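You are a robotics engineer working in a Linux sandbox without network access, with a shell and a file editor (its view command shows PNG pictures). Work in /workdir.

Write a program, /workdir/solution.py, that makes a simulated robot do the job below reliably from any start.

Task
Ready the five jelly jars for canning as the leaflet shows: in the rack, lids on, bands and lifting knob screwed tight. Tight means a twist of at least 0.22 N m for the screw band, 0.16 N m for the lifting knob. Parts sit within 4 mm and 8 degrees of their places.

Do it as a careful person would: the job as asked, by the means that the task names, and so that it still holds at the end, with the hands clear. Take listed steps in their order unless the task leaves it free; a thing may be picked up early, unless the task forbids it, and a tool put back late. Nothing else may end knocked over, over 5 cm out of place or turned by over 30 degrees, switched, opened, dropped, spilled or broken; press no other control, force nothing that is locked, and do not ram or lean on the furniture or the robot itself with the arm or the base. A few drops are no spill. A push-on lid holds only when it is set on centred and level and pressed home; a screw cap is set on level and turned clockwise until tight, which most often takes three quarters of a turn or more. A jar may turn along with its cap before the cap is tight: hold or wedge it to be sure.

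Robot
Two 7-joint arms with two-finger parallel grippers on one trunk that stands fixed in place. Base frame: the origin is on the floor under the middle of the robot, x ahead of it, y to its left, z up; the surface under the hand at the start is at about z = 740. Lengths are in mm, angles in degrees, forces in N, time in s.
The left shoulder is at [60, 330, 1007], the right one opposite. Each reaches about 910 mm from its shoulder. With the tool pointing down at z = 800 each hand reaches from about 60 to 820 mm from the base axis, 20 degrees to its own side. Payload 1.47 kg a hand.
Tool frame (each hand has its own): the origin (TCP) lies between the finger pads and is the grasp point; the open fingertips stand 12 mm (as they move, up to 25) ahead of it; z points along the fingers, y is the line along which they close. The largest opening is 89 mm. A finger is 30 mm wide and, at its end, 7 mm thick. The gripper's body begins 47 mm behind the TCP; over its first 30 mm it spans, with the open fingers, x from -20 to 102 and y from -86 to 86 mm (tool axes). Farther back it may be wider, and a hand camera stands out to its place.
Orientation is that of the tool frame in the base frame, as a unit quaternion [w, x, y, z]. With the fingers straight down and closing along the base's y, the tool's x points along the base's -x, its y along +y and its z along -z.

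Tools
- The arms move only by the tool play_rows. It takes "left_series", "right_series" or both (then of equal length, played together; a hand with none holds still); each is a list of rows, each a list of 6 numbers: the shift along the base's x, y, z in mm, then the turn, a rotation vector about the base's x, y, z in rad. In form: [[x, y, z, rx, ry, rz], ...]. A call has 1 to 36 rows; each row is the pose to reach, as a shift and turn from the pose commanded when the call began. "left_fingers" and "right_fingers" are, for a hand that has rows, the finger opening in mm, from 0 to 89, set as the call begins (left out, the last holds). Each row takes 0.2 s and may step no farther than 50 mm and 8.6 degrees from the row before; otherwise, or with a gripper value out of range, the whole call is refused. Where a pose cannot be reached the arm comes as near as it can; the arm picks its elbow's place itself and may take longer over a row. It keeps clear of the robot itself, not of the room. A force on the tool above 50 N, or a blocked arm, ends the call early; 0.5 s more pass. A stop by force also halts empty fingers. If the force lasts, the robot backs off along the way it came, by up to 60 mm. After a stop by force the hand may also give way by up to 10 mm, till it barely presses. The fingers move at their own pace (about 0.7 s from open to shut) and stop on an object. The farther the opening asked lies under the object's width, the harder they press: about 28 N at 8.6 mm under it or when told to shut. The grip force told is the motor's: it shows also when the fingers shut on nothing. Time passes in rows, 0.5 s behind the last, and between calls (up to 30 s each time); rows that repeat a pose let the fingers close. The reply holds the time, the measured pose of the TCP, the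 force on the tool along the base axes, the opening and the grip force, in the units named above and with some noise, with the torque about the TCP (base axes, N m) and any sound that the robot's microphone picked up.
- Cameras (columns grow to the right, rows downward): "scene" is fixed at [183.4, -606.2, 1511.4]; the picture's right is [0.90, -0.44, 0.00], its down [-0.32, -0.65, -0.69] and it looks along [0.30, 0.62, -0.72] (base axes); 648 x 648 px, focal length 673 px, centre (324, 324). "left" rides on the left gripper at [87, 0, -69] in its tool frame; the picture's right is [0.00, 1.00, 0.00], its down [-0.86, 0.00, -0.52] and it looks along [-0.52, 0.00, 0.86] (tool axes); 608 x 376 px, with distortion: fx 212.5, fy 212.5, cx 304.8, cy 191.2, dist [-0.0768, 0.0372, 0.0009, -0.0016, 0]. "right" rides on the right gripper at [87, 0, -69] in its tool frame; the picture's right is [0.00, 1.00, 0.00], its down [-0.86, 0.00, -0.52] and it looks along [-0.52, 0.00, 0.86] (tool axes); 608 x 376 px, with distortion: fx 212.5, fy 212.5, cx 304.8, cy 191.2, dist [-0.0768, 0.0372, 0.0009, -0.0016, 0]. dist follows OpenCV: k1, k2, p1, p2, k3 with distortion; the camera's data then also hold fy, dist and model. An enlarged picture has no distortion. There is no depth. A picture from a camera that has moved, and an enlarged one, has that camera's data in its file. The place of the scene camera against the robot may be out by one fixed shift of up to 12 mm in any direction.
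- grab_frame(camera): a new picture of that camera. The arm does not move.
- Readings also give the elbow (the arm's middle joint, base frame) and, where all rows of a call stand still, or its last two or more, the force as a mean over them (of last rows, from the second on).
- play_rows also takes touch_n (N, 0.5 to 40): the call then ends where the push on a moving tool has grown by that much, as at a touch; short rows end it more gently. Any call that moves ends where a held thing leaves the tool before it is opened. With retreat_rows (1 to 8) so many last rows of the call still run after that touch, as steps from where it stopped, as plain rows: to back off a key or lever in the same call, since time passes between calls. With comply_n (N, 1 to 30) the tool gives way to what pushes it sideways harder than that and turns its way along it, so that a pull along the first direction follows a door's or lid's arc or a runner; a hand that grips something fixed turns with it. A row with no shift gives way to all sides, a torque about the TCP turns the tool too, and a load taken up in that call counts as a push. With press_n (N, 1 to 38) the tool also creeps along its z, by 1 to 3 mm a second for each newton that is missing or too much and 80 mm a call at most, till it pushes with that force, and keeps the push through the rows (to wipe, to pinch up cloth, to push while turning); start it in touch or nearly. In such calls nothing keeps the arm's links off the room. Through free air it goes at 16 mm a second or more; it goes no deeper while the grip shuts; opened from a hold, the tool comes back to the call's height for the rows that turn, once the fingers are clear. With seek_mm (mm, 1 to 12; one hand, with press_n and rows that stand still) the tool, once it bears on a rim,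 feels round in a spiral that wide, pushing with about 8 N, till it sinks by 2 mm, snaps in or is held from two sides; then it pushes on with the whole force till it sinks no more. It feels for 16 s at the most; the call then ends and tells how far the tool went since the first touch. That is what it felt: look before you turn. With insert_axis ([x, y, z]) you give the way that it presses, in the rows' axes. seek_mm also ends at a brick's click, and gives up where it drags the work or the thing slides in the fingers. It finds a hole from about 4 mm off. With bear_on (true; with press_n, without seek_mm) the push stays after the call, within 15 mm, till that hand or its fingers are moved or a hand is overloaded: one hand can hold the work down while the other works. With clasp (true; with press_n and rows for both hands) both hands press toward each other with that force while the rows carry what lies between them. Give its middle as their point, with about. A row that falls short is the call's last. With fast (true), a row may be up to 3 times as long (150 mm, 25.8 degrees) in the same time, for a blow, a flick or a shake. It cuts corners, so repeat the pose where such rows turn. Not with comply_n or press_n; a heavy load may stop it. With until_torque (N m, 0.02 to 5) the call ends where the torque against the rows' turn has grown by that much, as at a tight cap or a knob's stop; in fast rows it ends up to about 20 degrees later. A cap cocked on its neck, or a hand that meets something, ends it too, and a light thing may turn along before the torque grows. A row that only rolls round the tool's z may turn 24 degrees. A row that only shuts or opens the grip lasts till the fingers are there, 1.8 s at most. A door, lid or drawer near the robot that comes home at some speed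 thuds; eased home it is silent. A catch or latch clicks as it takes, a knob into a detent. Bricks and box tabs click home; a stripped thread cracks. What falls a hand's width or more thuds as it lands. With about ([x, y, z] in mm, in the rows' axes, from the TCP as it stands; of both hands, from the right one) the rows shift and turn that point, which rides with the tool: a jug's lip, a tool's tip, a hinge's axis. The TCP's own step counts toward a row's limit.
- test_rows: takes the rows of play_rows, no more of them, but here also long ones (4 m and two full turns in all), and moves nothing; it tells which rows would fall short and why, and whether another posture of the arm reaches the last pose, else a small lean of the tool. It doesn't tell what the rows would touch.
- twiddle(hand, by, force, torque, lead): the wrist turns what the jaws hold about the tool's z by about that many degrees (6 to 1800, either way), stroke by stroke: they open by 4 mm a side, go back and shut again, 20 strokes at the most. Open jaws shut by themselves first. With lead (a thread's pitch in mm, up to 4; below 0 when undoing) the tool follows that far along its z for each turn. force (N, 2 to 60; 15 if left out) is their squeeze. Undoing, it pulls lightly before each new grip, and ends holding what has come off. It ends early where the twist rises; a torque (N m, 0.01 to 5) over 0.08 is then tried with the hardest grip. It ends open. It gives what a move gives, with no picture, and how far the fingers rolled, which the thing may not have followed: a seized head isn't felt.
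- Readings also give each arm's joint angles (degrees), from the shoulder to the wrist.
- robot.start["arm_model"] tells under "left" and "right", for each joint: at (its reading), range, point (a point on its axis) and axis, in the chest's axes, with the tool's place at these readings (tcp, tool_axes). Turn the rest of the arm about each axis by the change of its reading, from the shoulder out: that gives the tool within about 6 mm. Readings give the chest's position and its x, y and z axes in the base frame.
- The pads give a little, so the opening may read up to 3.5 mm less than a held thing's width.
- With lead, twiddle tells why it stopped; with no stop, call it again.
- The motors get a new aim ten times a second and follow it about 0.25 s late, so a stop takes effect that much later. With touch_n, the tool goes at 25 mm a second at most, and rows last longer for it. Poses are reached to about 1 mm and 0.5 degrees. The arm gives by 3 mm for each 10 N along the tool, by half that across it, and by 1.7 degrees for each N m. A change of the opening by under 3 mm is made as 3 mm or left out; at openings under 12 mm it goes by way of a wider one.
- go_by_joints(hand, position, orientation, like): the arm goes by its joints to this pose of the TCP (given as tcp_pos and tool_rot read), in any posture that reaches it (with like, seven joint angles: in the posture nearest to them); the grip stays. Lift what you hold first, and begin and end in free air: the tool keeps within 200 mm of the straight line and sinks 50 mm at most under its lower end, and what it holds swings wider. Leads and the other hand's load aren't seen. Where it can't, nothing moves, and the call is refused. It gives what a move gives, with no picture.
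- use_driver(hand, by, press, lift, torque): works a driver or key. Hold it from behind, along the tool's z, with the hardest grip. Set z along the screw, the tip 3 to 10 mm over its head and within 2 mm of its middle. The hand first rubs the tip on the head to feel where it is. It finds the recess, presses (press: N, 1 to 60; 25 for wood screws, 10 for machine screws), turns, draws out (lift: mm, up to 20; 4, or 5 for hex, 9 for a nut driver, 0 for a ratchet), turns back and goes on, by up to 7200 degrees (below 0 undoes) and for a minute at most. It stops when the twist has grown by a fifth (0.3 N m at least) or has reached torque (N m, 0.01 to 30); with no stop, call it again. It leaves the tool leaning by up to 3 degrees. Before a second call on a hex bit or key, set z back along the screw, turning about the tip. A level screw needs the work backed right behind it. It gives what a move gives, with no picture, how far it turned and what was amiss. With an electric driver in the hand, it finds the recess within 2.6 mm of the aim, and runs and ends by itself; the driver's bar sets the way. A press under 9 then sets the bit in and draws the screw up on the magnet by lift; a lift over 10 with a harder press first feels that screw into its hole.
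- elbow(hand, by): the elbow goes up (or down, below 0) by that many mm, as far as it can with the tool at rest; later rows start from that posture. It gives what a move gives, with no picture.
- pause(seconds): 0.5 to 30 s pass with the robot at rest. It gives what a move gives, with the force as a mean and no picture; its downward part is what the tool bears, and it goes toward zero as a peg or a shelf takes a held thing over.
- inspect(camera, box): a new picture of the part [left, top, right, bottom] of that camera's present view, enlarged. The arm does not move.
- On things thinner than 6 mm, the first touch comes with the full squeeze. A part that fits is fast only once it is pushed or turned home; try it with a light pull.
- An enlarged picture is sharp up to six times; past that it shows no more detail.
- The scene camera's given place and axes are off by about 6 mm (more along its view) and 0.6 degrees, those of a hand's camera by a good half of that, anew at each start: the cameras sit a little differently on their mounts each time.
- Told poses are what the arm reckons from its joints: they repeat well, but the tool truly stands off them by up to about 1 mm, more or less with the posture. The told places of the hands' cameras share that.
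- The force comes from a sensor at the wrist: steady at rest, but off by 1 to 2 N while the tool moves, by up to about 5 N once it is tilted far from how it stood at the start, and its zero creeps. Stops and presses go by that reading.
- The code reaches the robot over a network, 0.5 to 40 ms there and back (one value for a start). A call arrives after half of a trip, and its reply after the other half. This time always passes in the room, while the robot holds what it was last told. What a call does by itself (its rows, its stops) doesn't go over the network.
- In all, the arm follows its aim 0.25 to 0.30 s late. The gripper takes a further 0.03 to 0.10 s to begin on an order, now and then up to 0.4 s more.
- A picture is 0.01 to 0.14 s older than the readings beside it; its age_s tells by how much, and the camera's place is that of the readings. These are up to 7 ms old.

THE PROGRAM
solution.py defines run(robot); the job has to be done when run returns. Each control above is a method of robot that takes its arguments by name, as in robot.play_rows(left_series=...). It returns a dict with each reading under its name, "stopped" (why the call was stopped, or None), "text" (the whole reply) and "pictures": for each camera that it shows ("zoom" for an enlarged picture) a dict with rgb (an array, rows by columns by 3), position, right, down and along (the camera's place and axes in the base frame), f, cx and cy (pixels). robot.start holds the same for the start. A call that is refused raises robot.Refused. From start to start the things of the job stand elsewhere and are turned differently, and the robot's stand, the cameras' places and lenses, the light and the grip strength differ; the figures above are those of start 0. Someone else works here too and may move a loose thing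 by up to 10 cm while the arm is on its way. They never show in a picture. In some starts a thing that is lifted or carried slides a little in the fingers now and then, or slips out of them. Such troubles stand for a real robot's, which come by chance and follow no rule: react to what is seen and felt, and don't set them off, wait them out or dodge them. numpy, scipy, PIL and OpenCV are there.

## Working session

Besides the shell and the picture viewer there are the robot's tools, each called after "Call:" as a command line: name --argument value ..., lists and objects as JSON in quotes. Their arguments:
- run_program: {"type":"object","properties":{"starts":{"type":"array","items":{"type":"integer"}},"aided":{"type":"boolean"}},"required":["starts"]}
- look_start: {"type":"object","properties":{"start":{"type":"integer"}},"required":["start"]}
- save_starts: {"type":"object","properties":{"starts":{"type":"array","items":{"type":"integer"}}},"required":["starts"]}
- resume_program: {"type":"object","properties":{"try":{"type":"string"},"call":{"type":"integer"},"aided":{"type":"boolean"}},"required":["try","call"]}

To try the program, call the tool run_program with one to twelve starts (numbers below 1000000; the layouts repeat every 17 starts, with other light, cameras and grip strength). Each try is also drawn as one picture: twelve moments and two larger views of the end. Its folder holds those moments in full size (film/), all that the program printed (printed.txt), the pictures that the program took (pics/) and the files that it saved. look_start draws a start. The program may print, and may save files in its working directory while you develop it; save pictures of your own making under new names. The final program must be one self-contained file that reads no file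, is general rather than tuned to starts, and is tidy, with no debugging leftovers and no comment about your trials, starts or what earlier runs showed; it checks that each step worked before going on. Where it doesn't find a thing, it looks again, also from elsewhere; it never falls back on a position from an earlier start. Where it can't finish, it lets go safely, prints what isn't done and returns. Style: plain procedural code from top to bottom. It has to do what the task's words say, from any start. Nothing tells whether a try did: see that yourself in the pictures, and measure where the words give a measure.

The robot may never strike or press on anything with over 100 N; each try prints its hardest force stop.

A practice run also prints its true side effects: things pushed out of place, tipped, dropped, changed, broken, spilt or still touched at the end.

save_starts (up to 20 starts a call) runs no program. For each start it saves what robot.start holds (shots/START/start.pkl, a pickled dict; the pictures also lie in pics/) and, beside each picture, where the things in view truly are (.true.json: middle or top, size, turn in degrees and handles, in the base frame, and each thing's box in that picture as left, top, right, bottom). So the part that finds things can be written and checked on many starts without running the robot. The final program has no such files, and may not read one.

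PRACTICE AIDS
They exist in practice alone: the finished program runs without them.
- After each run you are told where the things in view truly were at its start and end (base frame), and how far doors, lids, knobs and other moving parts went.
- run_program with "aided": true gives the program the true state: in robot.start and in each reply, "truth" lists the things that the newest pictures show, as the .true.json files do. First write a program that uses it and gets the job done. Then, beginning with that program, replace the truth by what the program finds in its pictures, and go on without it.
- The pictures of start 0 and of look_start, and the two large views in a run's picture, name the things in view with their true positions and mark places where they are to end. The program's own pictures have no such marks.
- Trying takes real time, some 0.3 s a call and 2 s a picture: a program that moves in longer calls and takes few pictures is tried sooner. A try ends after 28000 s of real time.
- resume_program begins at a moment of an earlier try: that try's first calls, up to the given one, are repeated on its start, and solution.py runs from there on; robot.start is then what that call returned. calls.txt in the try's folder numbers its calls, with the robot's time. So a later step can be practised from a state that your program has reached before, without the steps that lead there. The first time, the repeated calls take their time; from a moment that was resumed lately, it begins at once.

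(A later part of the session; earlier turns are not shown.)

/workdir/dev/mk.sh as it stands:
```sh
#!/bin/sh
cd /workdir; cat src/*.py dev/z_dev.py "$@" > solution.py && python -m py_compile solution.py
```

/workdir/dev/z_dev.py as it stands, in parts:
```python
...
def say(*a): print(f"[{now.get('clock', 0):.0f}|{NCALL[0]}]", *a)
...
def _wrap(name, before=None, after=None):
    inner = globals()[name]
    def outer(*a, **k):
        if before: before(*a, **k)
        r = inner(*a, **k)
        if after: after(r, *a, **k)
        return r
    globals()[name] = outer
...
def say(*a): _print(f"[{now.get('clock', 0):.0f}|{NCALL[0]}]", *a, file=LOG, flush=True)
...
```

Call:
run_program --starts '[90,91,92,93,94,95,96,97,98,99,100,101]'

```text
start 90: the program ran to its end; ended at 1426 s after 828 calls; force stops 0; side effects: none; picture: runs/053_start90/film.png
truly, at the start (base frame, mm): canner rack middle [562.0, 49.0, 799.0], turned -90.0 degrees; plum jelly jar middle [530.0, 401.0, 783.0], turned -92.0 degrees; flat jar lid middle [549.0, -132.0, 763.0], turned -94.0 degrees; plum jelly jar middle [527.0, 313.0, 783.0], turned -92.0 degrees; flat jar lid middle [542.0, -219.0, 763.0], turned -94.0 degrees; plum jelly jar middle [406.0, 138.0, 776.0], turned 179.0 degrees; flat jar lid middle [535.0, -307.0, 763.0], turned -94.0 degrees; plum jelly jar middle [722.0, 374.0, 776.0], turned -135.0 degrees; flat jar lid middle [636.0, -138.0, 763.0], turned -94.0 degrees; plum jelly jar middle [678.0, 218.0, 779.0], turned 114.0 degrees; flat jar lid middle [630.0, -226.0, 763.0], turned -94.0 degrees; screw band middle [398.0, -12.0, 748.0], turned -121.0 degrees; screw band middle [532.0, -448.0, 748.0], turned 175.0 degrees; screw band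 middle [454.0, -225.0, 755.0], turned -109.0 degrees; screw band middle [421.0, 333.0, 755.0], turned -93.0 degrees; screw band middle [544.0, 214.0, 755.0], turned 23.0 degrees
truly, at the end (base frame, mm): canner rack middle [564.0, 50.0, 799.0], turned -91.0 degrees; plum jelly jar middle [636.0, 49.0, 782.0], turned -29.0 degrees; flat jar lid middle [637.0, 49.0, 818.0], turned 22.0 degrees; plum jelly jar middle [506.0, 93.0, 782.0], turned -124.0 degrees; flat jar lid middle [503.0, 8.0, 818.0], turned -16.0 degrees; plum jelly jar middle [504.0, 9.0, 782.0], turned -97.0 degrees; flat jar lid middle [586.0, -19.0, 818.0], turned -20.0 degrees; plum jelly jar middle [585.0, -19.0, 782.0], turned -103.0 degrees; flat jar lid middle [506.0, 93.0, 818.0], turned -42.0 degrees; plum jelly jar middle [588.0, 119.0, 782.0], turned -144.0 degrees; flat jar lid middle [587.0, 119.0, 818.0], turned 35.0 degrees; screw band middle [506.0, 93.0, 815.0], turned -64.0 degrees; screw band middle [585.0, -19.0, 815.0], turned -88.0 degrees; screw band middle [504.0, 9.0, 815.0], turned -108.0 degrees; screw band middle [636.0, 49.0, 815.0], turned -116.0 degrees; screw band middle [588.0, 119.0, 815.0], turned -26.0 degrees
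Mishap: the right hand was stopped on its way.
Done.

start 91: the program ran to its end; ended at 1361 s after 792 calls; force stops 0; side effects: none; picture: runs/053_start91/film.png
truly, at the start (base frame, mm): canner rack middle [710.0, 148.0, 799.0], turned -92.0 degrees; plum jelly jar middle [680.0, 498.0, 783.0], turned -90.0 degrees; flat jar lid middle [655.0, -25.0, 763.0], turned -88.0 degrees; plum jelly jar middle [680.0, 410.0, 783.0], turned -90.0 degrees; flat jar lid middle [658.0, -112.0, 763.0], turned -88.0 degrees; plum jelly jar middle [590.0, 383.0, 783.0], turned -180.0 degrees; flat jar lid middle [662.0, -200.0, 763.0], turned -88.0 degrees; plum jelly jar middle [683.0, 631.0, 776.0], turned -95.0 degrees; flat jar lid middle [742.0, -21.0, 763.0], turned -88.0 degrees; plum jelly jar middle [697.0, 314.0, 783.0], turned 120.0 degrees; flat jar lid middle [746.0, -109.0, 763.0], turned -88.0 degrees; screw band middle [616.0, -321.0, 748.0], turned 72.0 degrees; screw band middle [529.0, 104.0, 748.0], turned 159.0 degrees; screw band middle [576.0, -32.0, 755.0], turned 22.0 degrees; screw band middle [585.0, 478.0, 755.0], turned -34.0 degrees; screw band middle [539.0, 296.0, 752.0], turned 6.0 degrees
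truly, at the end (base frame, mm): canner rack middle [713.0, 151.0, 799.0], turned -91.0 degrees; plum jelly jar middle [654.0, 110.0, 782.0], turned -165.0 degrees; flat jar lid middle [739.0, 220.0, 818.0], turned -21.0 degrees; plum jelly jar middle [733.0, 81.0, 782.0], turned -58.0 degrees; flat jar lid middle [656.0, 197.0, 818.0], turned -22.0 degrees; plum jelly jar middle [739.0, 220.0, 782.0], turned -91.0 degrees; flat jar lid middle [653.0, 111.0, 818.0], turned 1.0 degrees; plum jelly jar middle [787.0, 148.0, 782.0], turned -69.0 degrees; flat jar lid middle [787.0, 148.0, 818.0], turned -7.0 degrees; plum jelly jar middle [656.0, 196.0, 782.0], turned -163.0 degrees; flat jar lid middle [733.0, 81.0, 818.0], turned 1.0 degrees; screw band middle [654.0, 110.0, 815.0], turned 82.0 degrees; screw band middle [739.0, 220.0, 815.0], turned 127.0 degrees; screw band middle [733.0, 81.0, 815.0], turned 18.0 degrees; screw band middle [656.0, 196.0, 815.0], turned -113.0 degrees; screw band middle [787.0, 148.0, 815.0], turned 93.0 degrees
Done.

start 92: the program ran to its end; ended at 1342 s after 768 calls; force stops 0; side effects: none; picture: runs/053_start92/film.png
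truly, at the start (base frame, mm): canner rack middle [696.0, 47.0, 799.0], turned -93.0 degrees; plum jelly jar middle [701.0, 406.0, 783.0], turned -95.0 degrees; flat jar lid middle [704.0, -145.0, 763.0], turned -92.0 degrees; plum jelly jar middle [693.0, 318.0, 783.0], turned -95.0 degrees; flat jar lid middle [701.0, -233.0, 763.0], turned -92.0 degrees; plum jelly jar middle [678.0, 244.0, 783.0], turned 162.0 degrees; flat jar lid middle [698.0, -321.0, 763.0], turned -92.0 degrees; plum jelly jar middle [778.0, 260.0, 783.0], turned 160.0 degrees; flat jar lid middle [792.0, -148.0, 763.0], turned -92.0 degrees; plum jelly jar middle [534.0, 130.0, 776.0], turned -168.0 degrees; flat jar lid middle [789.0, -236.0, 763.0], turned -92.0 degrees; screw band middle [628.0, -120.0, 755.0], turned 25.0 degrees; screw band middle [613.0, -231.0, 755.0], turned 88.0 degrees; screw band middle [578.0, -329.0, 755.0], turned -156.0 degrees; screw band middle [801.0, 442.0, 754.0], turned -33.0 degrees; screw band middle [616.0, 337.0, 755.0], turned 17.0 degrees
truly, at the end (base frame, mm): canner rack middle [686.0, 49.0, 799.0], turned -89.0 degrees; plum jelly jar middle [628.0, 7.0, 782.0], turned -121.0 degrees; flat jar lid middle [709.0, -20.0, 818.0], turned 7.0 degrees; plum jelly jar middle [627.0, 92.0, 782.0], turned -74.0 degrees; flat jar lid middle [627.0, 92.0, 818.0], turned 25.0 degrees; plum jelly jar middle [708.0, 119.0, 782.0], turned -89.0 degrees; flat jar lid middle [628.0, 7.0, 818.0], turned 4.0 degrees; plum jelly jar middle [760.0, 49.0, 782.0], turned -137.0 degrees; flat jar lid middle [708.0, 119.0, 818.0], turned 3.0 degrees; plum jelly jar middle [709.0, -20.0, 782.0], turned -113.0 degrees; flat jar lid middle [760.0, 49.0, 818.0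], turned 5.0 degrees; screw band middle [760.0, 49.0, 815.0], turned 39.0 degrees; screw band middle [709.0, -20.0, 815.0], turned 85.0 degrees; screw band middle [628.0, 7.0, 815.0], turned -146.0 degrees; screw band middle [708.0, 119.0, 815.0], turned -123.0 degrees; screw band middle [627.0, 92.0, 815.0], turned -41.0 degrees
Done.

start 93: the program ran to its end; ended at 1326 s after 773 calls; force stops 0; side effects: none; picture: runs/053_start93/film.png
truly, at the start (base frame, mm): canner rack middle [660.0, 40.0, 799.0], turned -90.0 degrees; plum jelly jar middle [630.0, 398.0, 783.0], turned -90.0 degrees; flat jar lid middle [641.0, -172.0, 763.0], turned -90.0 degrees; plum jelly jar middle [630.0, 310.0, 783.0], turned -90.0 degrees; flat jar lid middle [642.0, -260.0, 763.0], turned -90.0 degrees; plum jelly jar middle [770.0, 353.0, 781.0], turned 125.0 degrees; flat jar lid middle [642.0, -348.0, 763.0], turned -90.0 degrees; plum jelly jar middle [652.0, 521.0, 776.0], turned -26.0 degrees; flat jar lid middle [729.0, -172.0, 763.0], turned -90.0 degrees; plum jelly jar middle [674.0, 210.0, 783.0], turned -34.0 degrees; flat jar lid middle [730.0, -260.0, 763.0], turned -90.0 degrees; screw band middle [553.0, -173.0, 755.0], turned 90.0 degrees; screw band middle [534.0, -258.0, 755.0], turned 8.0 degrees; screw band middle [496.0, -63.0, 748.0], turned 10.0 degrees; screw band middle [499.0, 130.0, 748.0], turned -165.0 degrees; screw band middle [491.0, 224.0, 753.0], turned 125.0 degrees
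truly, at the end (base frame, mm): canner rack middle [659.0, 47.0, 799.0], turned -93.0 degrees; plum jelly jar middle [603.0, 93.0, 782.0], turned -86.0 degrees; flat jar lid middle [684.0, 115.0, 818.0], turned 25.0 degrees; plum jelly jar middle [599.0, 7.0, 782.0], turned -111.0 degrees; flat jar lid middle [599.0, 7.0, 818.0], turned 0.0 degrees; plum jelly jar middle [732.0, 42.0, 782.0], turned 158.0 degrees; flat jar lid middle [677.0, -24.0, 818.0], turned 21.0 degrees; plum jelly jar middle [678.0, -23.0, 782.0], turned -5.0 degrees; flat jar lid middle [732.0, 42.0, 818.0], turned 14.0 degrees; plum jelly jar middle [684.0, 115.0, 782.0], turned 56.0 degrees; flat jar lid middle [604.0, 92.0, 818.0], turned -64.0 degrees; screw band middle [684.0, 115.0, 815.0], turned 79.0 degrees; screw band middle [603.0, 93.0, 815.0], turned -18.0 degrees; screw band middle [732.0, 42.0, 815.0], turned -6.0 degrees; screw band middle [678.0, -23.0, 815.0], turned 148.0 degrees; screw band middle [599.0, 7.0, 815.0], turned 83.0 degrees
Done.

start 94: the program ran to its end; ended at 1756 s after 1055 calls; force stops 0; side effects: none; picture: runs/053_start94/film.png
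truly, at the start (base frame, mm): canner rack middle [694.0, 87.0, 799.0], turned -97.0 degrees; plum jelly jar middle [680.0, 448.0, 783.0], turned -90.0 degrees; flat jar lid middle [683.0, -118.0, 763.0], turned -90.0 degrees; plum jelly jar middle [680.0, 360.0, 783.0], turned -90.0 degrees; flat jar lid middle [683.0, -205.0, 763.0], turned -90.0 degrees; plum jelly jar middle [697.0, 281.0, 783.0], turned -108.0 degrees; flat jar lid middle [683.0, -293.0, 763.0], turned -90.0 degrees; plum jelly jar middle [874.0, 307.0, 776.0], turned -131.0 degrees; flat jar lid middle [771.0, -117.0, 763.0], turned -90.0 degrees; plum jelly jar middle [615.0, 595.0, 776.0], turned 102.0 degrees; flat jar lid middle [771.0, -205.0, 763.0], turned -90.0 degrees; screw band middle [529.0, -92.0, 751.0], turned -27.0 degrees; screw band middle [595.0, -206.0, 755.0], turned 90.0 degrees; screw band middle [538.0, -309.0, 752.0], turned -152.0 degrees; screw band middle [586.0, 297.0, 755.0], turned -152.0 degrees; screw band middle [786.0, 432.0, 755.0], turned 7.0 degrees
truly, at the end (base frame, mm): canner rack middle [688.0, 86.0, 799.0], turned -91.0 degrees; plum jelly jar middle [629.0, 130.0, 782.0], turned -119.0 degrees; flat jar lid middle [761.0, 83.0, 818.0], turned 4.0 degrees; plum jelly jar middle [708.0, 16.0, 782.0], turned -56.0 degrees; flat jar lid middle [713.0, 154.0, 818.0], turned 0.0 degrees; plum jelly jar middle [627.0, 44.0, 782.0], turned -29.0 degrees; flat jar lid middle [627.0, 45.0, 818.0], turned 12.0 degrees; plum jelly jar middle [712.0, 154.0, 782.0], turned -140.0 degrees; flat jar lid middle [629.0, 129.0, 818.0], turned -6.0 degrees; plum jelly jar middle [760.0, 83.0, 782.0], turned 155.0 degrees; flat jar lid middle [708.0, 16.0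, 818.0], turned 7.0 degrees; screw band middle [712.0, 154.0, 815.0], turned 20.0 degrees; screw band middle [708.0, 16.0, 815.0], turned 76.0 degrees; screw band middle [627.0, 44.0, 815.0], turned -157.0 degrees; screw band middle [629.0, 130.0, 815.0], turned 145.0 degrees; screw band middle [760.0, 83.0, 815.0], turned -19.0 degrees
Mishap: the lid does not go into its place.
Mishap: the lid does not go into its place.
Mishap: the lid does not go into its place.
Mishap: the lid does not go into its place.
Mishap: the lid does not go into its place.
Done.

start 95: the program ran to its end; ended at 1265 s after 715 calls; force stops 0; side effects: none; picture: runs/053_start95/film.png
truly, at the start (base frame, mm): canner rack middle [665.0, 40.0, 799.0], turned -94.0 degrees; plum jelly jar middle [640.0, 393.0, 783.0], turned -87.0 degrees; flat jar lid middle [630.0, -142.0, 763.0], turned -90.0 degrees; plum jelly jar middle [645.0, 305.0, 783.0], turned -87.0 degrees; flat jar lid middle [630.0, -230.0, 763.0], turned -90.0 degrees; plum jelly jar middle [490.0, 111.0, 776.0], turned 62.0 degrees; flat jar lid middle [630.0, -318.0, 763.0], turned -90.0 degrees; plum jelly jar middle [748.0, 350.0, 783.0], turned -70.0 degrees; flat jar lid middle [718.0, -142.0, 763.0], turned -90.0 degrees; plum jelly jar middle [728.0, 202.0, 783.0], turned -173.0 degrees; flat jar lid middle [718.0, -230.0, 763.0], turned -90.0 degrees; screw band middle [560.0, -454.0, 748.0], turned -171.0 degrees; screw band middle [490.0, -229.0, 753.0], turned -111.0 degrees; screw band middle [542.0, -318.0, 755.0], turned 90.0 degrees; screw band middle [526.0, 301.0, 755.0], turned -17.0 degrees; screw band middle [562.0, 212.0, 755.0], turned 93.0 degrees
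truly, at the end (base frame, mm): canner rack middle [670.0, 39.0, 799.0], turned -92.0 degrees; plum jelly jar middle [614.0, 83.0, 782.0], turned -55.0 degrees; flat jar lid middle [696.0, 106.0, 818.0], turned -27.0 degrees; plum jelly jar middle [696.0, 107.0, 782.0], turned 28.0 degrees; flat jar lid middle [611.0, 0.0, 818.0], turned -2.0 degrees; plum jelly jar middle [610.0, 0.0, 782.0], turned 147.0 degrees; flat jar lid middle [690.0, -30.0, 818.0], turned 54.0 degrees; plum jelly jar middle [743.0, 36.0, 782.0], turned -42.0 degrees; flat jar lid middle [614.0, 83.0, 818.0], turned -56.0 degrees; plum jelly jar middle [690.0, -31.0, 782.0], turned -102.0 degrees; flat jar lid middle [743.0, 36.0, 818.0], turned 17.0 degrees; screw band middle [690.0, -31.0, 815.0], turned -150.0 degrees; screw band middle [743.0, 36.0, 815.0], turned -11.0 degrees; screw band middle [610.0, 0.0, 815.0], turned 95.0 degrees; screw band middle [696.0, 107.0, 815.0], turned -141.0 degrees; screw band middle [614.0, 83.0, 815.0], turned 51.0 degrees
Done.

start 96: the program ran to its end; ended at 1250 s after 703 calls; force stops 0; side effects: none; picture: runs/053_start96/film.png
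truly, at the start (base frame, mm): canner rack middle [560.0, 40.0, 799.0], turned -90.0 degrees; plum jelly jar middle [530.0, 398.0, 783.0], turned -90.0 degrees; flat jar lid middle [541.0, -172.0, 763.0], turned -97.0 degrees; plum jelly jar middle [530.0, 310.0, 783.0], turned -90.0 degrees; flat jar lid middle [531.0, -259.0, 763.0], turned -97.0 degrees; plum jelly jar middle [487.0, 216.0, 783.0], turned -76.0 degrees; flat jar lid middle [520.0, -347.0, 763.0], turned -97.0 degrees; plum jelly jar middle [481.0, 502.0, 776.0], turned 86.0 degrees; flat jar lid middle [629.0, -183.0, 763.0], turned -97.0 degrees; plum jelly jar middle [622.0, 339.0, 783.0], turned 27.0 degrees; flat jar lid middle [618.0, -270.0, 763.0], turned -97.0 degrees; screw band middle [401.0, 147.0, 748.0], turned 119.0 degrees; screw band middle [448.0, -351.0, 755.0], turned 165.0 degrees; screw band middle [426.0, -159.0, 755.0], turned -77.0 degrees; screw band middle [396.0, 253.0, 753.0], turned -32.0 degrees; screw band middle [694.0, 207.0, 748.0], turned 15.0 degrees
truly, at the end (base frame, mm): canner rack middle [561.0, 46.0, 799.0], turned -91.0 degrees; plum jelly jar middle [581.0, -23.0, 782.0], turned -34.0 degrees; flat jar lid middle [585.0, 115.0, 818.0], turned -18.0 degrees; plum jelly jar middle [503.0, 90.0, 782.0], turned -2.0 degrees; flat jar lid middle [633.0, 45.0, 818.0], turned -17.0 degrees; plum jelly jar middle [501.0, 5.0, 782.0], turned -71.0 degrees; flat jar lid middle [503.0, 90.0, 818.0], turned -28.0 degrees; plum jelly jar middle [633.0, 45.0, 782.0], turned 107.0 degrees; flat jar lid middle [582.0, -23.0, 818.0], turned 50.0 degrees; plum jelly jar middle [584.0, 114.0, 782.0], turned 166.0 degrees; flat jar lid middle [500.0, 6.0, 818.0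], turned 6.0 degrees; screw band middle [584.0, 114.0, 815.0], turned 129.0 degrees; screw band middle [581.0, -23.0, 815.0], turned -110.0 degrees; screw band middle [501.0, 5.0, 815.0], turned -86.0 degrees; screw band middle [503.0, 90.0, 815.0], turned -166.0 degrees; screw band middle [633.0, 45.0, 815.0], turned 38.0 degrees
Done.

start 97: the program ran to its end; ended at 1263 s after 721 calls; force stops 0; side effects: none; picture: runs/053_start97/film.png
truly, at the start (base frame, mm): canner rack middle [560.0, 90.0, 799.0], turned -90.0 degrees; plum jelly jar middle [565.0, 447.0, 783.0], turned -97.0 degrees; flat jar lid middle [530.0, -92.0, 763.0], turned -90.0 degrees; plum jelly jar middle [554.0, 359.0, 783.0], turned -97.0 degrees; flat jar lid middle [530.0, -180.0, 763.0], turned -90.0 degrees; plum jelly jar middle [403.0, 39.0, 776.0], turned 82.0 degrees; flat jar lid middle [530.0, -268.0, 763.0], turned -90.0 degrees; plum jelly jar middle [659.0, 450.0, 783.0], turned 20.0 degrees; flat jar lid middle [618.0, -92.0, 763.0], turned -90.0 degrees; plum jelly jar middle [649.0, 352.0, 783.0], turned -66.0 degrees; flat jar lid middle [618.0, -180.0, 763.0], turned -90.0 degrees; screw band middle [718.0, -113.0, 748.0], turned 8.0 degrees; screw band middle [415.0, -357.0, 748.0], turned -99.0 degrees; screw band middle [541.0, -376.0, 748.0], turned 114.0 degrees; screw band middle [390.0, 136.0, 748.0], turned -74.0 degrees; screw band middle [461.0, 390.0, 755.0], turned 73.0 degrees
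truly, at the end (base frame, mm): canner rack middle [561.0, 87.0, 799.0], turned -90.0 degrees; plum jelly jar middle [584.0, 157.0, 782.0], turned -26.0 degrees; flat jar lid middle [584.0, 157.0, 818.0], turned -86.0 degrees; plum jelly jar middle [582.0, 18.0, 782.0], turned -91.0 degrees; flat jar lid middle [504.0, 131.0, 818.0], turned -12.0 degrees; plum jelly jar middle [501.0, 46.0, 782.0], turned 163.0 degrees; flat jar lid middle [633.0, 86.0, 818.0], turned 9.0 degrees; plum jelly jar middle [503.0, 131.0, 782.0], turned 11.0 degrees; flat jar lid middle [501.0, 46.0, 818.0], turned -10.0 degrees; plum jelly jar middle [633.0, 86.0, 782.0], turned -63.0 degrees; flat jar lid middle [581.0, 18.0, 818.0], turned 77.0 degrees; screw band middle [582.0, 18.0, 815.0], turned -2.0 degrees; screw band middle [503.0, 131.0, 815.0], turned -43.0 degrees; screw band middle [501.0, 46.0, 815.0], turned 142.0 degrees; screw band middle [633.0, 86.0, 815.0], turned -100.0 degrees; screw band middle [584.0, 157.0, 815.0], turned -66.0 degrees
Done.

start 98: the program ran to its end; ended at 1339 s after 759 calls; force stops 0; side effects: none; picture: runs/053_start98/film.png
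truly, at the start (base frame, mm): canner rack middle [575.0, -58.0, 799.0], turned -94.0 degrees; plum jelly jar middle [556.0, 301.0, 783.0], turned -95.0 degrees; flat jar lid middle [530.0, -242.0, 763.0], turned -90.0 degrees; plum jelly jar middle [548.0, 213.0, 783.0], turned -95.0 degrees; flat jar lid middle [530.0, -330.0, 763.0], turned -90.0 degrees; plum jelly jar middle [397.0, 199.0, 780.0], turned -1.0 degrees; flat jar lid middle [530.0, -418.0, 763.0], turned -90.0 degrees; plum jelly jar middle [405.0, -112.0, 776.0], turned -68.0 degrees; flat jar lid middle [618.0, -242.0, 763.0], turned -90.0 degrees; plum jelly jar middle [636.0, 180.0, 783.0], turned -55.0 degrees; flat jar lid middle [618.0, -330.0, 763.0], turned -90.0 degrees; screw band middle [444.0, -278.0, 755.0], turned 32.0 degrees; screw band middle [532.0, -540.0, 748.0], turned 75.0 degrees; screw band middle [642.0, -433.0, 755.0], turned -143.0 degrees; screw band middle [639.0, 294.0, 755.0], turned -11.0 degrees; screw band middle [461.0, 328.0, 755.0], turned 42.0 degrees
truly, at the end (base frame, mm): canner rack middle [572.0, -63.0, 799.0], turned -90.0 degrees; plum jelly jar middle [594.0, 6.0, 782.0], turned 110.0 degrees; flat jar lid middle [593.0, 7.0, 818.0], turned -120.0 degrees; plum jelly jar middle [512.0, -106.0, 782.0], turned -116.0 degrees; flat jar lid middle [596.0, -133.0, 818.0], turned -167.0 degrees; plum jelly jar middle [596.0, -133.0, 782.0], turned -76.0 degrees; flat jar lid middle [511.0, -21.0, 818.0], turned 171.0 degrees; plum jelly jar middle [645.0, -62.0, 782.0], turned -146.0 degrees; flat jar lid middle [645.0, -62.0, 818.0], turned 158.0 degrees; plum jelly jar middle [511.0, -21.0, 782.0], turned -131.0 degrees; flat jar lid middle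 [512.0, -106.0, 818.0], turned -129.0 degrees; screw band middle [645.0, -62.0, 815.0], turned -140.0 degrees; screw band middle [596.0, -133.0, 815.0], turned -25.0 degrees; screw band middle [511.0, -21.0, 815.0], turned 26.0 degrees; screw band middle [594.0, 6.0, 815.0], turned -168.0 degrees; screw band middle [512.0, -106.0, 815.0], turned -83.0 degrees
Done.

start 99: the program ran to its end; ended at 1315 s after 736 calls; force stops 0; side effects: none; picture: runs/053_start99/film.png
truly, at the start (base frame, mm): canner rack middle [614.0, 48.0, 799.0], turned -91.0 degrees; plum jelly jar middle [580.0, 398.0, 783.0], turned -90.0 degrees; flat jar lid middle [597.0, -130.0, 763.0], turned -89.0 degrees; plum jelly jar middle [580.0, 310.0, 783.0], turned -90.0 degrees; flat jar lid middle [599.0, -218.0, 763.0], turned -89.0 degrees; plum jelly jar middle [448.0, 113.0, 776.0], turned -91.0 degrees; flat jar lid middle [601.0, -306.0, 763.0], turned -89.0 degrees; plum jelly jar middle [757.0, 210.0, 776.0], turned -166.0 degrees; flat jar lid middle [684.0, -128.0, 763.0], turned -89.0 degrees; plum jelly jar middle [722.0, 397.0, 781.0], turned 80.0 degrees; flat jar lid middle [686.0, -216.0, 763.0], turned -89.0 degrees; screw band middle [509.0, -132.0, 755.0], turned 91.0 degrees; screw band middle [599.0, -431.0, 748.0], turned -85.0 degrees; screw band middle [460.0, -238.0, 753.0], turned -75.0 degrees; screw band middle [490.0, 234.0, 755.0], turned -58.0 degrees; screw band middle [481.0, 509.0, 748.0], turned 64.0 degrees
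truly, at the end (base frame, mm): canner rack middle [615.0, 58.0, 799.0], turned -90.0 degrees; plum jelly jar middle [637.0, -11.0, 782.0], turned -55.0 degrees; flat jar lid middle [638.0, 127.0, 818.0], turned 7.0 degrees; plum jelly jar middle [638.0, 127.0, 782.0], turned -47.0 degrees; flat jar lid middle [557.0, 100.0, 818.0], turned -47.0 degrees; plum jelly jar middle [556.0, 15.0, 782.0], turned -63.0 degrees; flat jar lid middle [688.0, 57.0, 818.0], turned -18.0 degrees; plum jelly jar middle [557.0, 100.0, 782.0], turned -126.0 degrees; flat jar lid middle [555.0, 16.0, 818.0], turned 14.0 degrees; plum jelly jar middle [688.0, 57.0, 782.0], turned 108.0 degrees; flat jar lid middle [637.0, -12.0, 818.0], turned 75.0 degrees; screw band middle [638.0, 127.0, 815.0], turned 87.0 degrees; screw band middle [556.0, 15.0, 815.0], turned -60.0 degrees; screw band middle [688.0, 57.0, 815.0], turned -6.0 degrees; screw band middle [637.0, -11.0, 815.0], turned -141.0 degrees; screw band middle [557.0, 100.0, 815.0], turned -22.0 degrees
Done.

start 100: the program ran to its end; ended at 1281 s after 713 calls; force stops 0; side effects: none; picture: runs/053_start100/film.png
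truly, at the start (base frame, mm): canner rack middle [560.0, 40.0, 799.0], turned -90.0 degrees; plum jelly jar middle [526.0, 406.0, 783.0], turned -90.0 degrees; flat jar lid middle [543.0, -161.0, 763.0], turned -95.0 degrees; plum jelly jar middle [526.0, 318.0, 783.0], turned -90.0 degrees; flat jar lid middle [536.0, -249.0, 763.0], turned -95.0 degrees; plum jelly jar middle [616.0, 397.0, 783.0], turned -110.0 degrees; flat jar lid middle [528.0, -337.0, 763.0], turned -95.0 degrees; plum jelly jar middle [510.0, 239.0, 783.0], turned -55.0 degrees; flat jar lid middle [631.0, -169.0, 763.0], turned -95.0 degrees; plum jelly jar middle [678.0, 215.0, 779.0], turned -29.0 degrees; flat jar lid middle [623.0, -256.0, 763.0], turned -95.0 degrees; screw band middle [401.0, -131.0, 752.0], turned 31.0 degrees; screw band middle [399.0, 8.0, 748.0], turned -138.0 degrees; screw band middle [623.0, -376.0, 755.0], turned -68.0 degrees; screw band middle [378.0, 258.0, 752.0], turned 66.0 degrees; screw band middle [396.0, 116.0, 748.0], turned 169.0 degrees
truly, at the end (base frame, mm): canner rack middle [558.0, 43.0, 799.0], turned -90.0 degrees; plum jelly jar middle [581.0, -26.0, 782.0], turned -34.0 degrees; flat jar lid middle [581.0, 112.0, 818.0], turned -13.0 degrees; plum jelly jar middle [499.0, 1.0, 782.0], turned -66.0 degrees; flat jar lid middle [498.0, 2.0, 818.0], turned 20.0 degrees; plum jelly jar middle [581.0, 111.0, 782.0], turned -37.0 degrees; flat jar lid middle [580.0, -27.0, 818.0], turned 79.0 degrees; plum jelly jar middle [630.0, 41.0, 782.0], turned 49.0 degrees; flat jar lid middle [498.0, 86.0, 818.0], turned -75.0 degrees; plum jelly jar middle [498.0, 86.0, 782.0], turned 5.0 degrees; flat jar lid middle [631.0, 41.0, 818.0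], turned -12.0 degrees; screw band middle [581.0, -26.0, 815.0], turned 113.0 degrees; screw band middle [581.0, 111.0, 815.0], turned -131.0 degrees; screw band middle [499.0, 1.0, 815.0], turned -45.0 degrees; screw band middle [498.0, 86.0, 815.0], turned -54.0 degrees; screw band middle [630.0, 41.0, 815.0], turned -161.0 degrees
Done.

start 101: the program ran to its end; ended at 615 s after 404 calls; force stops 0; side effects: none; picture: runs/053_start101/film.png
truly, at the start (base frame, mm): canner rack middle [654.0, 133.0, 799.0], turned -94.0 degrees; plum jelly jar middle [640.0, 483.0, 783.0], turned -92.0 degrees; flat jar lid middle [629.0, -39.0, 763.0], turned -89.0 degrees; plum jelly jar middle [637.0, 395.0, 783.0], turned -92.0 degrees; flat jar lid middle [631.0, -127.0, 763.0], turned -89.0 degrees; plum jelly jar middle [745.0, 316.0, 783.0], turned 175.0 degrees; flat jar lid middle [632.0, -215.0, 763.0], turned -89.0 degrees; plum jelly jar middle [531.0, 574.0, 776.0], turned 81.0 degrees; flat jar lid middle [717.0, -38.0, 763.0], turned -89.0 degrees; plum jelly jar middle [497.0, 455.0, 781.0], turned 112.0 degrees; flat jar lid middle [719.0, -126.0, 763.0], turned -89.0 degrees; screw band middle [656.0, -311.0, 748.0], turned -2.0 degrees; screw band middle [543.0, -129.0, 755.0], turned 91.0 degrees; screw band middle [529.0, -334.0, 748.0], turned -146.0 degrees; screw band middle [677.0, 607.0, 748.0], turned 152.0 degrees; screw band middle [546.0, 372.0, 755.0], turned 6.0 degrees
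truly, at the end (base frame, mm): canner rack middle [708.0, 144.0, 799.0], turned -93.0 degrees; plum jelly jar middle [735.0, 212.0, 782.0], turned -146.0 degrees; flat jar lid middle [735.0, 212.0, 818.0], turned -96.0 degrees; plum jelly jar middle [652.0, 190.0, 782.0], turned -142.0 degrees; flat jar lid middle [652.0, 191.0, 818.0], turned -97.0 degrees; plum jelly jar middle [781.0, 138.0, 782.0], turned 161.0 degrees; flat jar lid middle [647.0, 107.0, 818.0], turned -64.0 degrees; plum jelly jar middle [647.0, 106.0, 782.0], turned -40.0 degrees; flat jar lid middle [782.0, 138.0, 818.0], turned -45.0 degrees; plum jelly jar middle [727.0, 74.0, 782.0], turned -29.0 degrees; flat jar lid middle [722.0, -127.0, 763.0], turned -92.0 degrees; screw band middle [656.0, -311.0, 748.0], turned -2.0 degrees; screw band middle [543.0, -129.0, 755.0], turned 91.0 degrees; screw band middle [529.0, -334.0, 748.0], turned -146.0 degrees; screw band middle [677.0, 607.0, 748.0], turned 152.0 degrees; screw band middle [546.0, 372.0, 755.0], turned 6.0 degrees
Mishap: the place for the lid can't be seen.
Mishap: the place for the lid can't be seen.
Mishap: the place for the lid can't be seen.
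Mishap: the place for the lid can't be seen.
Mishap: the place for the lid can't be seen.
Not done: 1 jars to put in place, 1 lids to put in place, 5 bands to put in place, 5 bands to tighten, 1 knob to screw tight.
```

```bash
cd /workdir; cp solution.py tmp/solution_053.py; python - <<'P'
from PIL import Image, ImageDraw
import glob
def sheet(fs,labels,out,cols,size):
    W=Image.new('RGB',(cols*size[0],-(-len(fs)//cols)*size[1]))
    for i,(f,l) in enumerate(zip(fs,labels)):
        m=Image.open(f).convert('RGB').resize(size); ImageDraw.Draw(m).text((3,3),l,fill=(0,255,0)); W.paste(m,((i%cols)*size[0],(i//cols)*size[1]))
    W.save(out)
fs=[sorted(glob.glob(f'runs/053_start{s}/pics/*_zoom.png'),key=lambda f:int(f.split('/')[-1].split('_')[0]))[-3] for s in range(90,101)]
sheet(fs,[str(s) for s in range(90,101)],'tmp/ends.png',4,(380,235))
fs=sorted(glob.glob('runs/053_start101/pics/*_zoom.png'),key=lambda f:int(f.split('/')[-1].split('_')[0]))[-16:]
sheet(fs,[f[-12:-9] for f in fs],'tmp/m101.png',4,(380,235))
P
ls runs/053_start90/film | head -20
```

```text
00_0s.png
01_39s.png
02_95s.png
03_144s.png
04_239s.png
05_331s.png
06_515s.png
07_707s.png
08_873s.png
09_1023s.png
10_1263s.png
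11_1426s.png
```

View /workdir/tmp/ends.png

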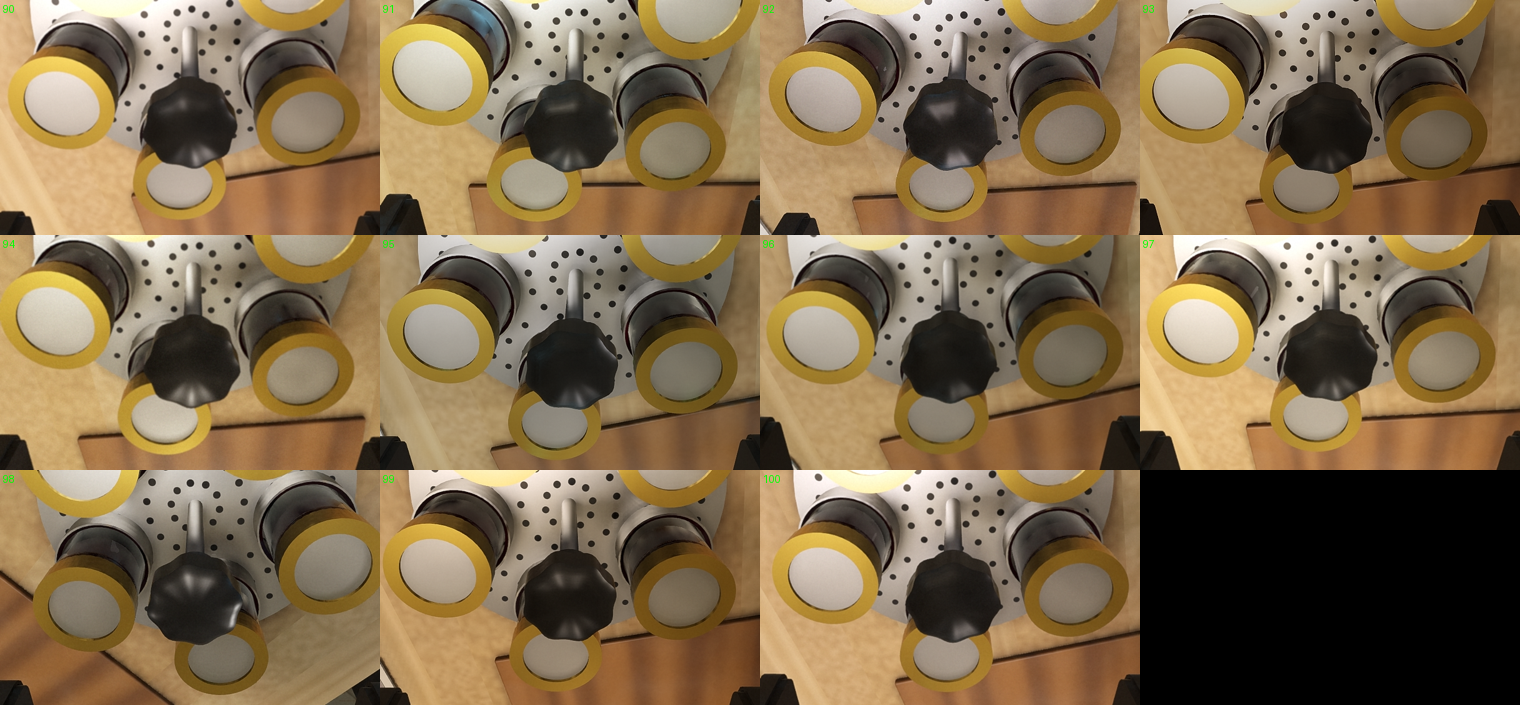

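View /workdir/tmp/m101.png

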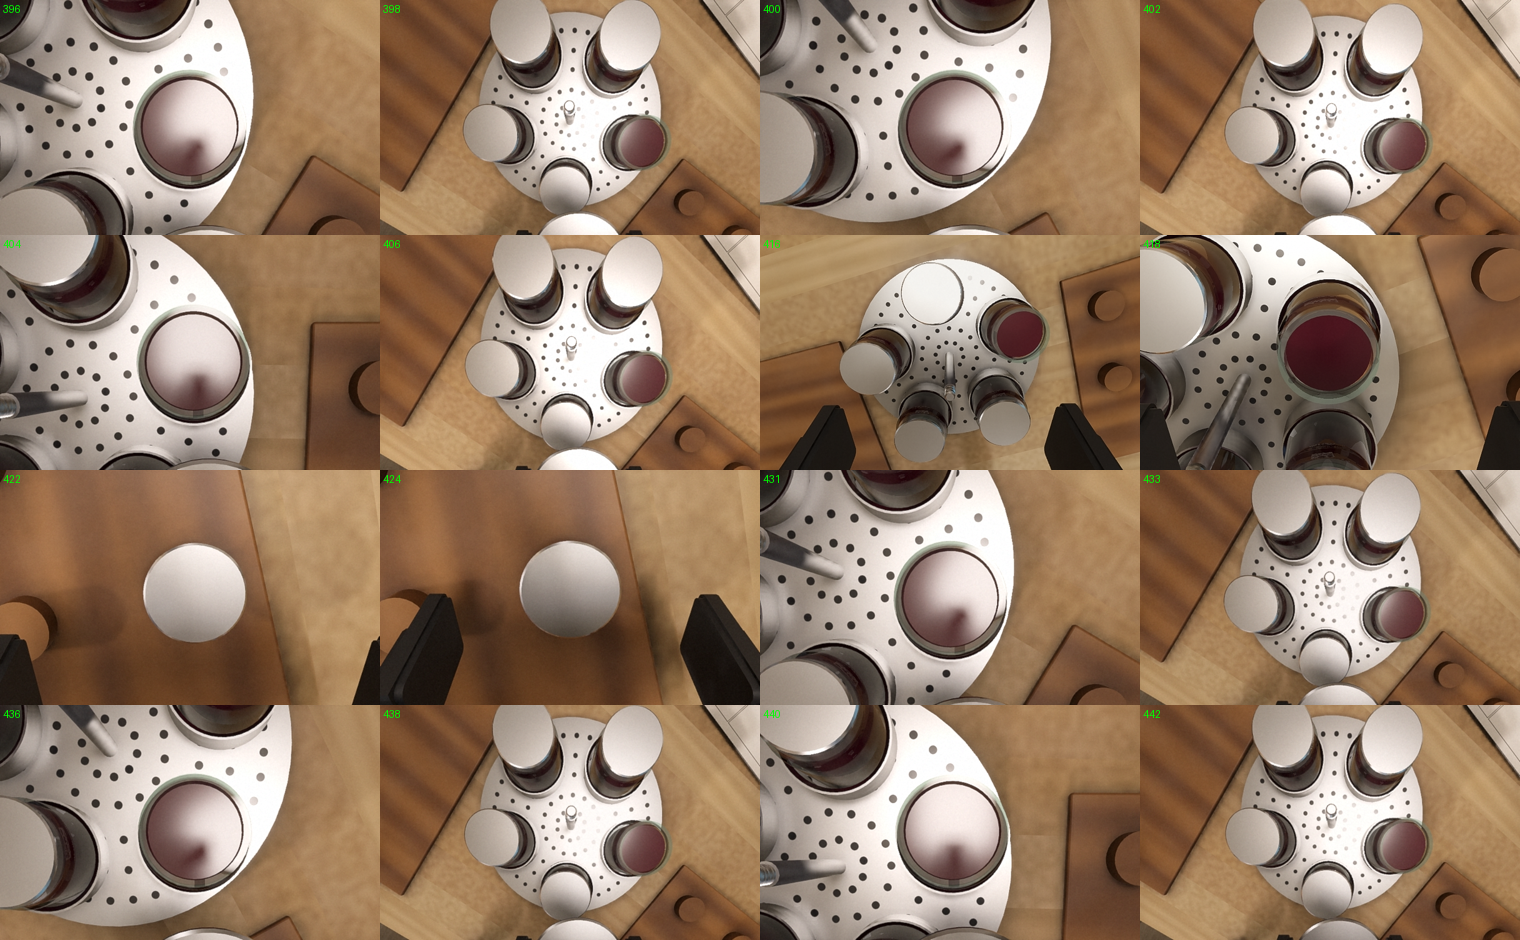

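```bash
cd /workdir; cat > tmp/stop2.py <<'P'
_ns = next_step
def next_step(robot):
    if min(filled) >= 2: raise SystemError('enough')
    _ns(robot)
_wrap('empty_cup', after=lambda r, view, top: say('   empty_cup', r))
P
dev/mk.sh tmp/stop2.py; grep -n "" runs/053_start90/calls.txt | sed -n '1,3p'; awk '{print $4}' runs/053_start90/calls.txt | sort | uniq -c; grep -v -E "^[0-9]+ [0-9.]+ s [a-z_]+$" runs/053_start90/calls.txt | head -40
```

```text
1:1 2.9 s go_by_joints
2:2 5.9 s go_by_joints
3:3 6.8 s play_rows
     24 go_by_joints
    177 inspect
    627 play_rows
```

Call:
run_program --starts '[101,94]' --aided true

```text
start 101: the program ran to its end; ended at 432 s after 299 calls; force stops 0; side effects: none; picture: runs/054_start101/film.png
truly, at the start (base frame, mm): canner rack middle [654.0, 133.0, 799.0], turned -94.0 degrees; plum jelly jar middle [640.0, 483.0, 783.0], turned -92.0 degrees; flat jar lid middle [629.0, -39.0, 763.0], turned -89.0 degrees; plum jelly jar middle [637.0, 395.0, 783.0], turned -92.0 degrees; flat jar lid middle [631.0, -127.0, 763.0], turned -89.0 degrees; plum jelly jar middle [745.0, 316.0, 783.0], turned 175.0 degrees; flat jar lid middle [632.0, -215.0, 763.0], turned -89.0 degrees; plum jelly jar middle [531.0, 574.0, 776.0], turned 81.0 degrees; flat jar lid middle [717.0, -38.0, 763.0], turned -89.0 degrees; plum jelly jar middle [497.0, 455.0, 781.0], turned 112.0 degrees; flat jar lid middle [719.0, -126.0, 763.0], turned -89.0 degrees; screw band middle [656.0, -311.0, 748.0], turned -2.0 degrees; screw band middle [543.0, -129.0, 755.0], turned 91.0 degrees; screw band middle [529.0, -334.0, 748.0], turned -146.0 degrees; screw band middle [677.0, 607.0, 748.0], turned 152.0 degrees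; screw band middle [546.0, 372.0, 755.0], turned 6.0 degrees
truly, at the end (base frame, mm): canner rack middle [654.0, 133.0, 799.0], turned -94.0 degrees; plum jelly jar middle [681.0, 200.0, 782.0], turned -83.0 degrees; flat jar lid middle [681.0, 199.0, 818.0], turned -68.0 degrees; plum jelly jar middle [599.0, 180.0, 782.0], turned 171.0 degrees; flat jar lid middle [728.0, 128.0, 818.0], turned -54.0 degrees; plum jelly jar middle [727.0, 128.0, 782.0], turned 174.0 degrees; flat jar lid middle [593.0, 94.0, 818.0], turned -62.0 degrees; plum jelly jar middle [593.0, 94.0, 782.0], turned 48.0 degrees; flat jar lid middle [599.0, 181.0, 818.0], turned -97.0 degrees; plum jelly jar middle [672.0, 63.0, 782.0], turned 73.0 degrees; flat jar lid middle [672.0, 63.0, 818.0], turned -59.0 degrees; screw band middle [656.0, -311.0, 748.0], turned -2.0 degrees; screw band middle [543.0, -129.0, 755.0], turned 91.0 degrees; screw band middle [529.0, -334.0, 748.0], turned -146.0 degrees; screw band middle [677.0, 607.0, 748.0], turned 152.0 degrees; screw band middle [546.0, 372.0, 755.0], turned 6.0 degrees
[144|95] Mishap: the left hand was stopped on its way.
[432|299]     ~~~~~~~~~~~~~~~~~~~~~~~~~~~~~~~~~~^^^^^^^
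  File "solution.py", line 1726, in run
    next_step(robot)
    ~~~~~~~~~^^^^^^^
  File "solution.py", line 1825, in next_step
    if min(filled) >= 2: raise SystemError('enough')
                         ^^^^^^^^^^^^^^^^^^^^^^^^^^^
SystemError: enough

start 94: the program ran to its end; ended at 911 s after 515 calls; force stops 0; side effects: none; picture: runs/054_start94/film.png
truly, at the start (base frame, mm): canner rack middle [694.0, 87.0, 799.0], turned -97.0 degrees; plum jelly jar middle [680.0, 448.0, 783.0], turned -90.0 degrees; flat jar lid middle [683.0, -118.0, 763.0], turned -90.0 degrees; plum jelly jar middle [680.0, 360.0, 783.0], turned -90.0 degrees; flat jar lid middle [683.0, -205.0, 763.0], turned -90.0 degrees; plum jelly jar middle [697.0, 281.0, 783.0], turned -108.0 degrees; flat jar lid middle [683.0, -293.0, 763.0], turned -90.0 degrees; plum jelly jar middle [874.0, 307.0, 776.0], turned -131.0 degrees; flat jar lid middle [771.0, -117.0, 763.0], turned -90.0 degrees; plum jelly jar middle [615.0, 595.0, 776.0], turned 102.0 degrees; flat jar lid middle [771.0, -205.0, 763.0], turned -90.0 degrees; screw band middle [529.0, -92.0, 751.0], turned -27.0 degrees; screw band middle [595.0, -206.0, 755.0], turned 90.0 degrees; screw band middle [538.0, -309.0, 752.0], turned -152.0 degrees; screw band middle [586.0, 297.0, 755.0], turned -152.0 degrees; screw band middle [786.0, 432.0, 755.0], turned 7.0 degrees
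truly, at the end (base frame, mm): canner rack middle [693.0, 88.0, 799.0], turned -97.0 degrees; plum jelly jar middle [628.0, 53.0, 782.0], turned -67.0 degrees; flat jar lid middle [683.0, -118.0, 763.0], turned -90.0 degrees; plum jelly jar middle [707.0, 16.0, 782.0], turned -103.0 degrees; flat jar lid middle [683.0, -205.0, 763.0], turned -90.0 degrees; plum jelly jar middle [639.0, 139.0, 782.0], turned 133.0 degrees; flat jar lid middle [683.0, -293.0, 763.0], turned -90.0 degrees; plum jelly jar middle [874.0, 307.0, 776.0], turned -131.0 degrees; flat jar lid middle [771.0, -117.0, 763.0], turned -90.0 degrees; plum jelly jar middle [613.0, 594.0, 776.0], turned 104.0 degrees; flat jar lid middle [771.0, -205.0, 763.0], turned -90.0 degrees; screw band middle [529.0, -92.0, 751.0], turned -27.0 degrees; screw band middle [595.0, -206.0, 755.0], turned 90.0 degrees; screw band middle [538.0, -309.0, 752.0], turned -152.0 degrees; screw band middle [586.0, 297.0, 755.0], turned -152.0 degrees; screw band middle [786.0, 432.0, 755.0], turned 7.0 degrees
[125|77] Mishap: the jar does not go into its place.
[320|189] Mishap: the jar does not go into its place.
[473|277] Mishap: the jar does not go into its place.
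[575|335] Mishap: the jar does not go into its place.
[678|392] Mishap: the jar does not go into its place.
[785|449] Mishap: the jar does not go into its place.
[890|507] Mishap: the jar does not go into its place.
[911|515] Not done: 2 jars to put in place, 5 lids to put in place, 5 bands to put in place, 5 bands to tighten, 1 knob to screw tight.
```

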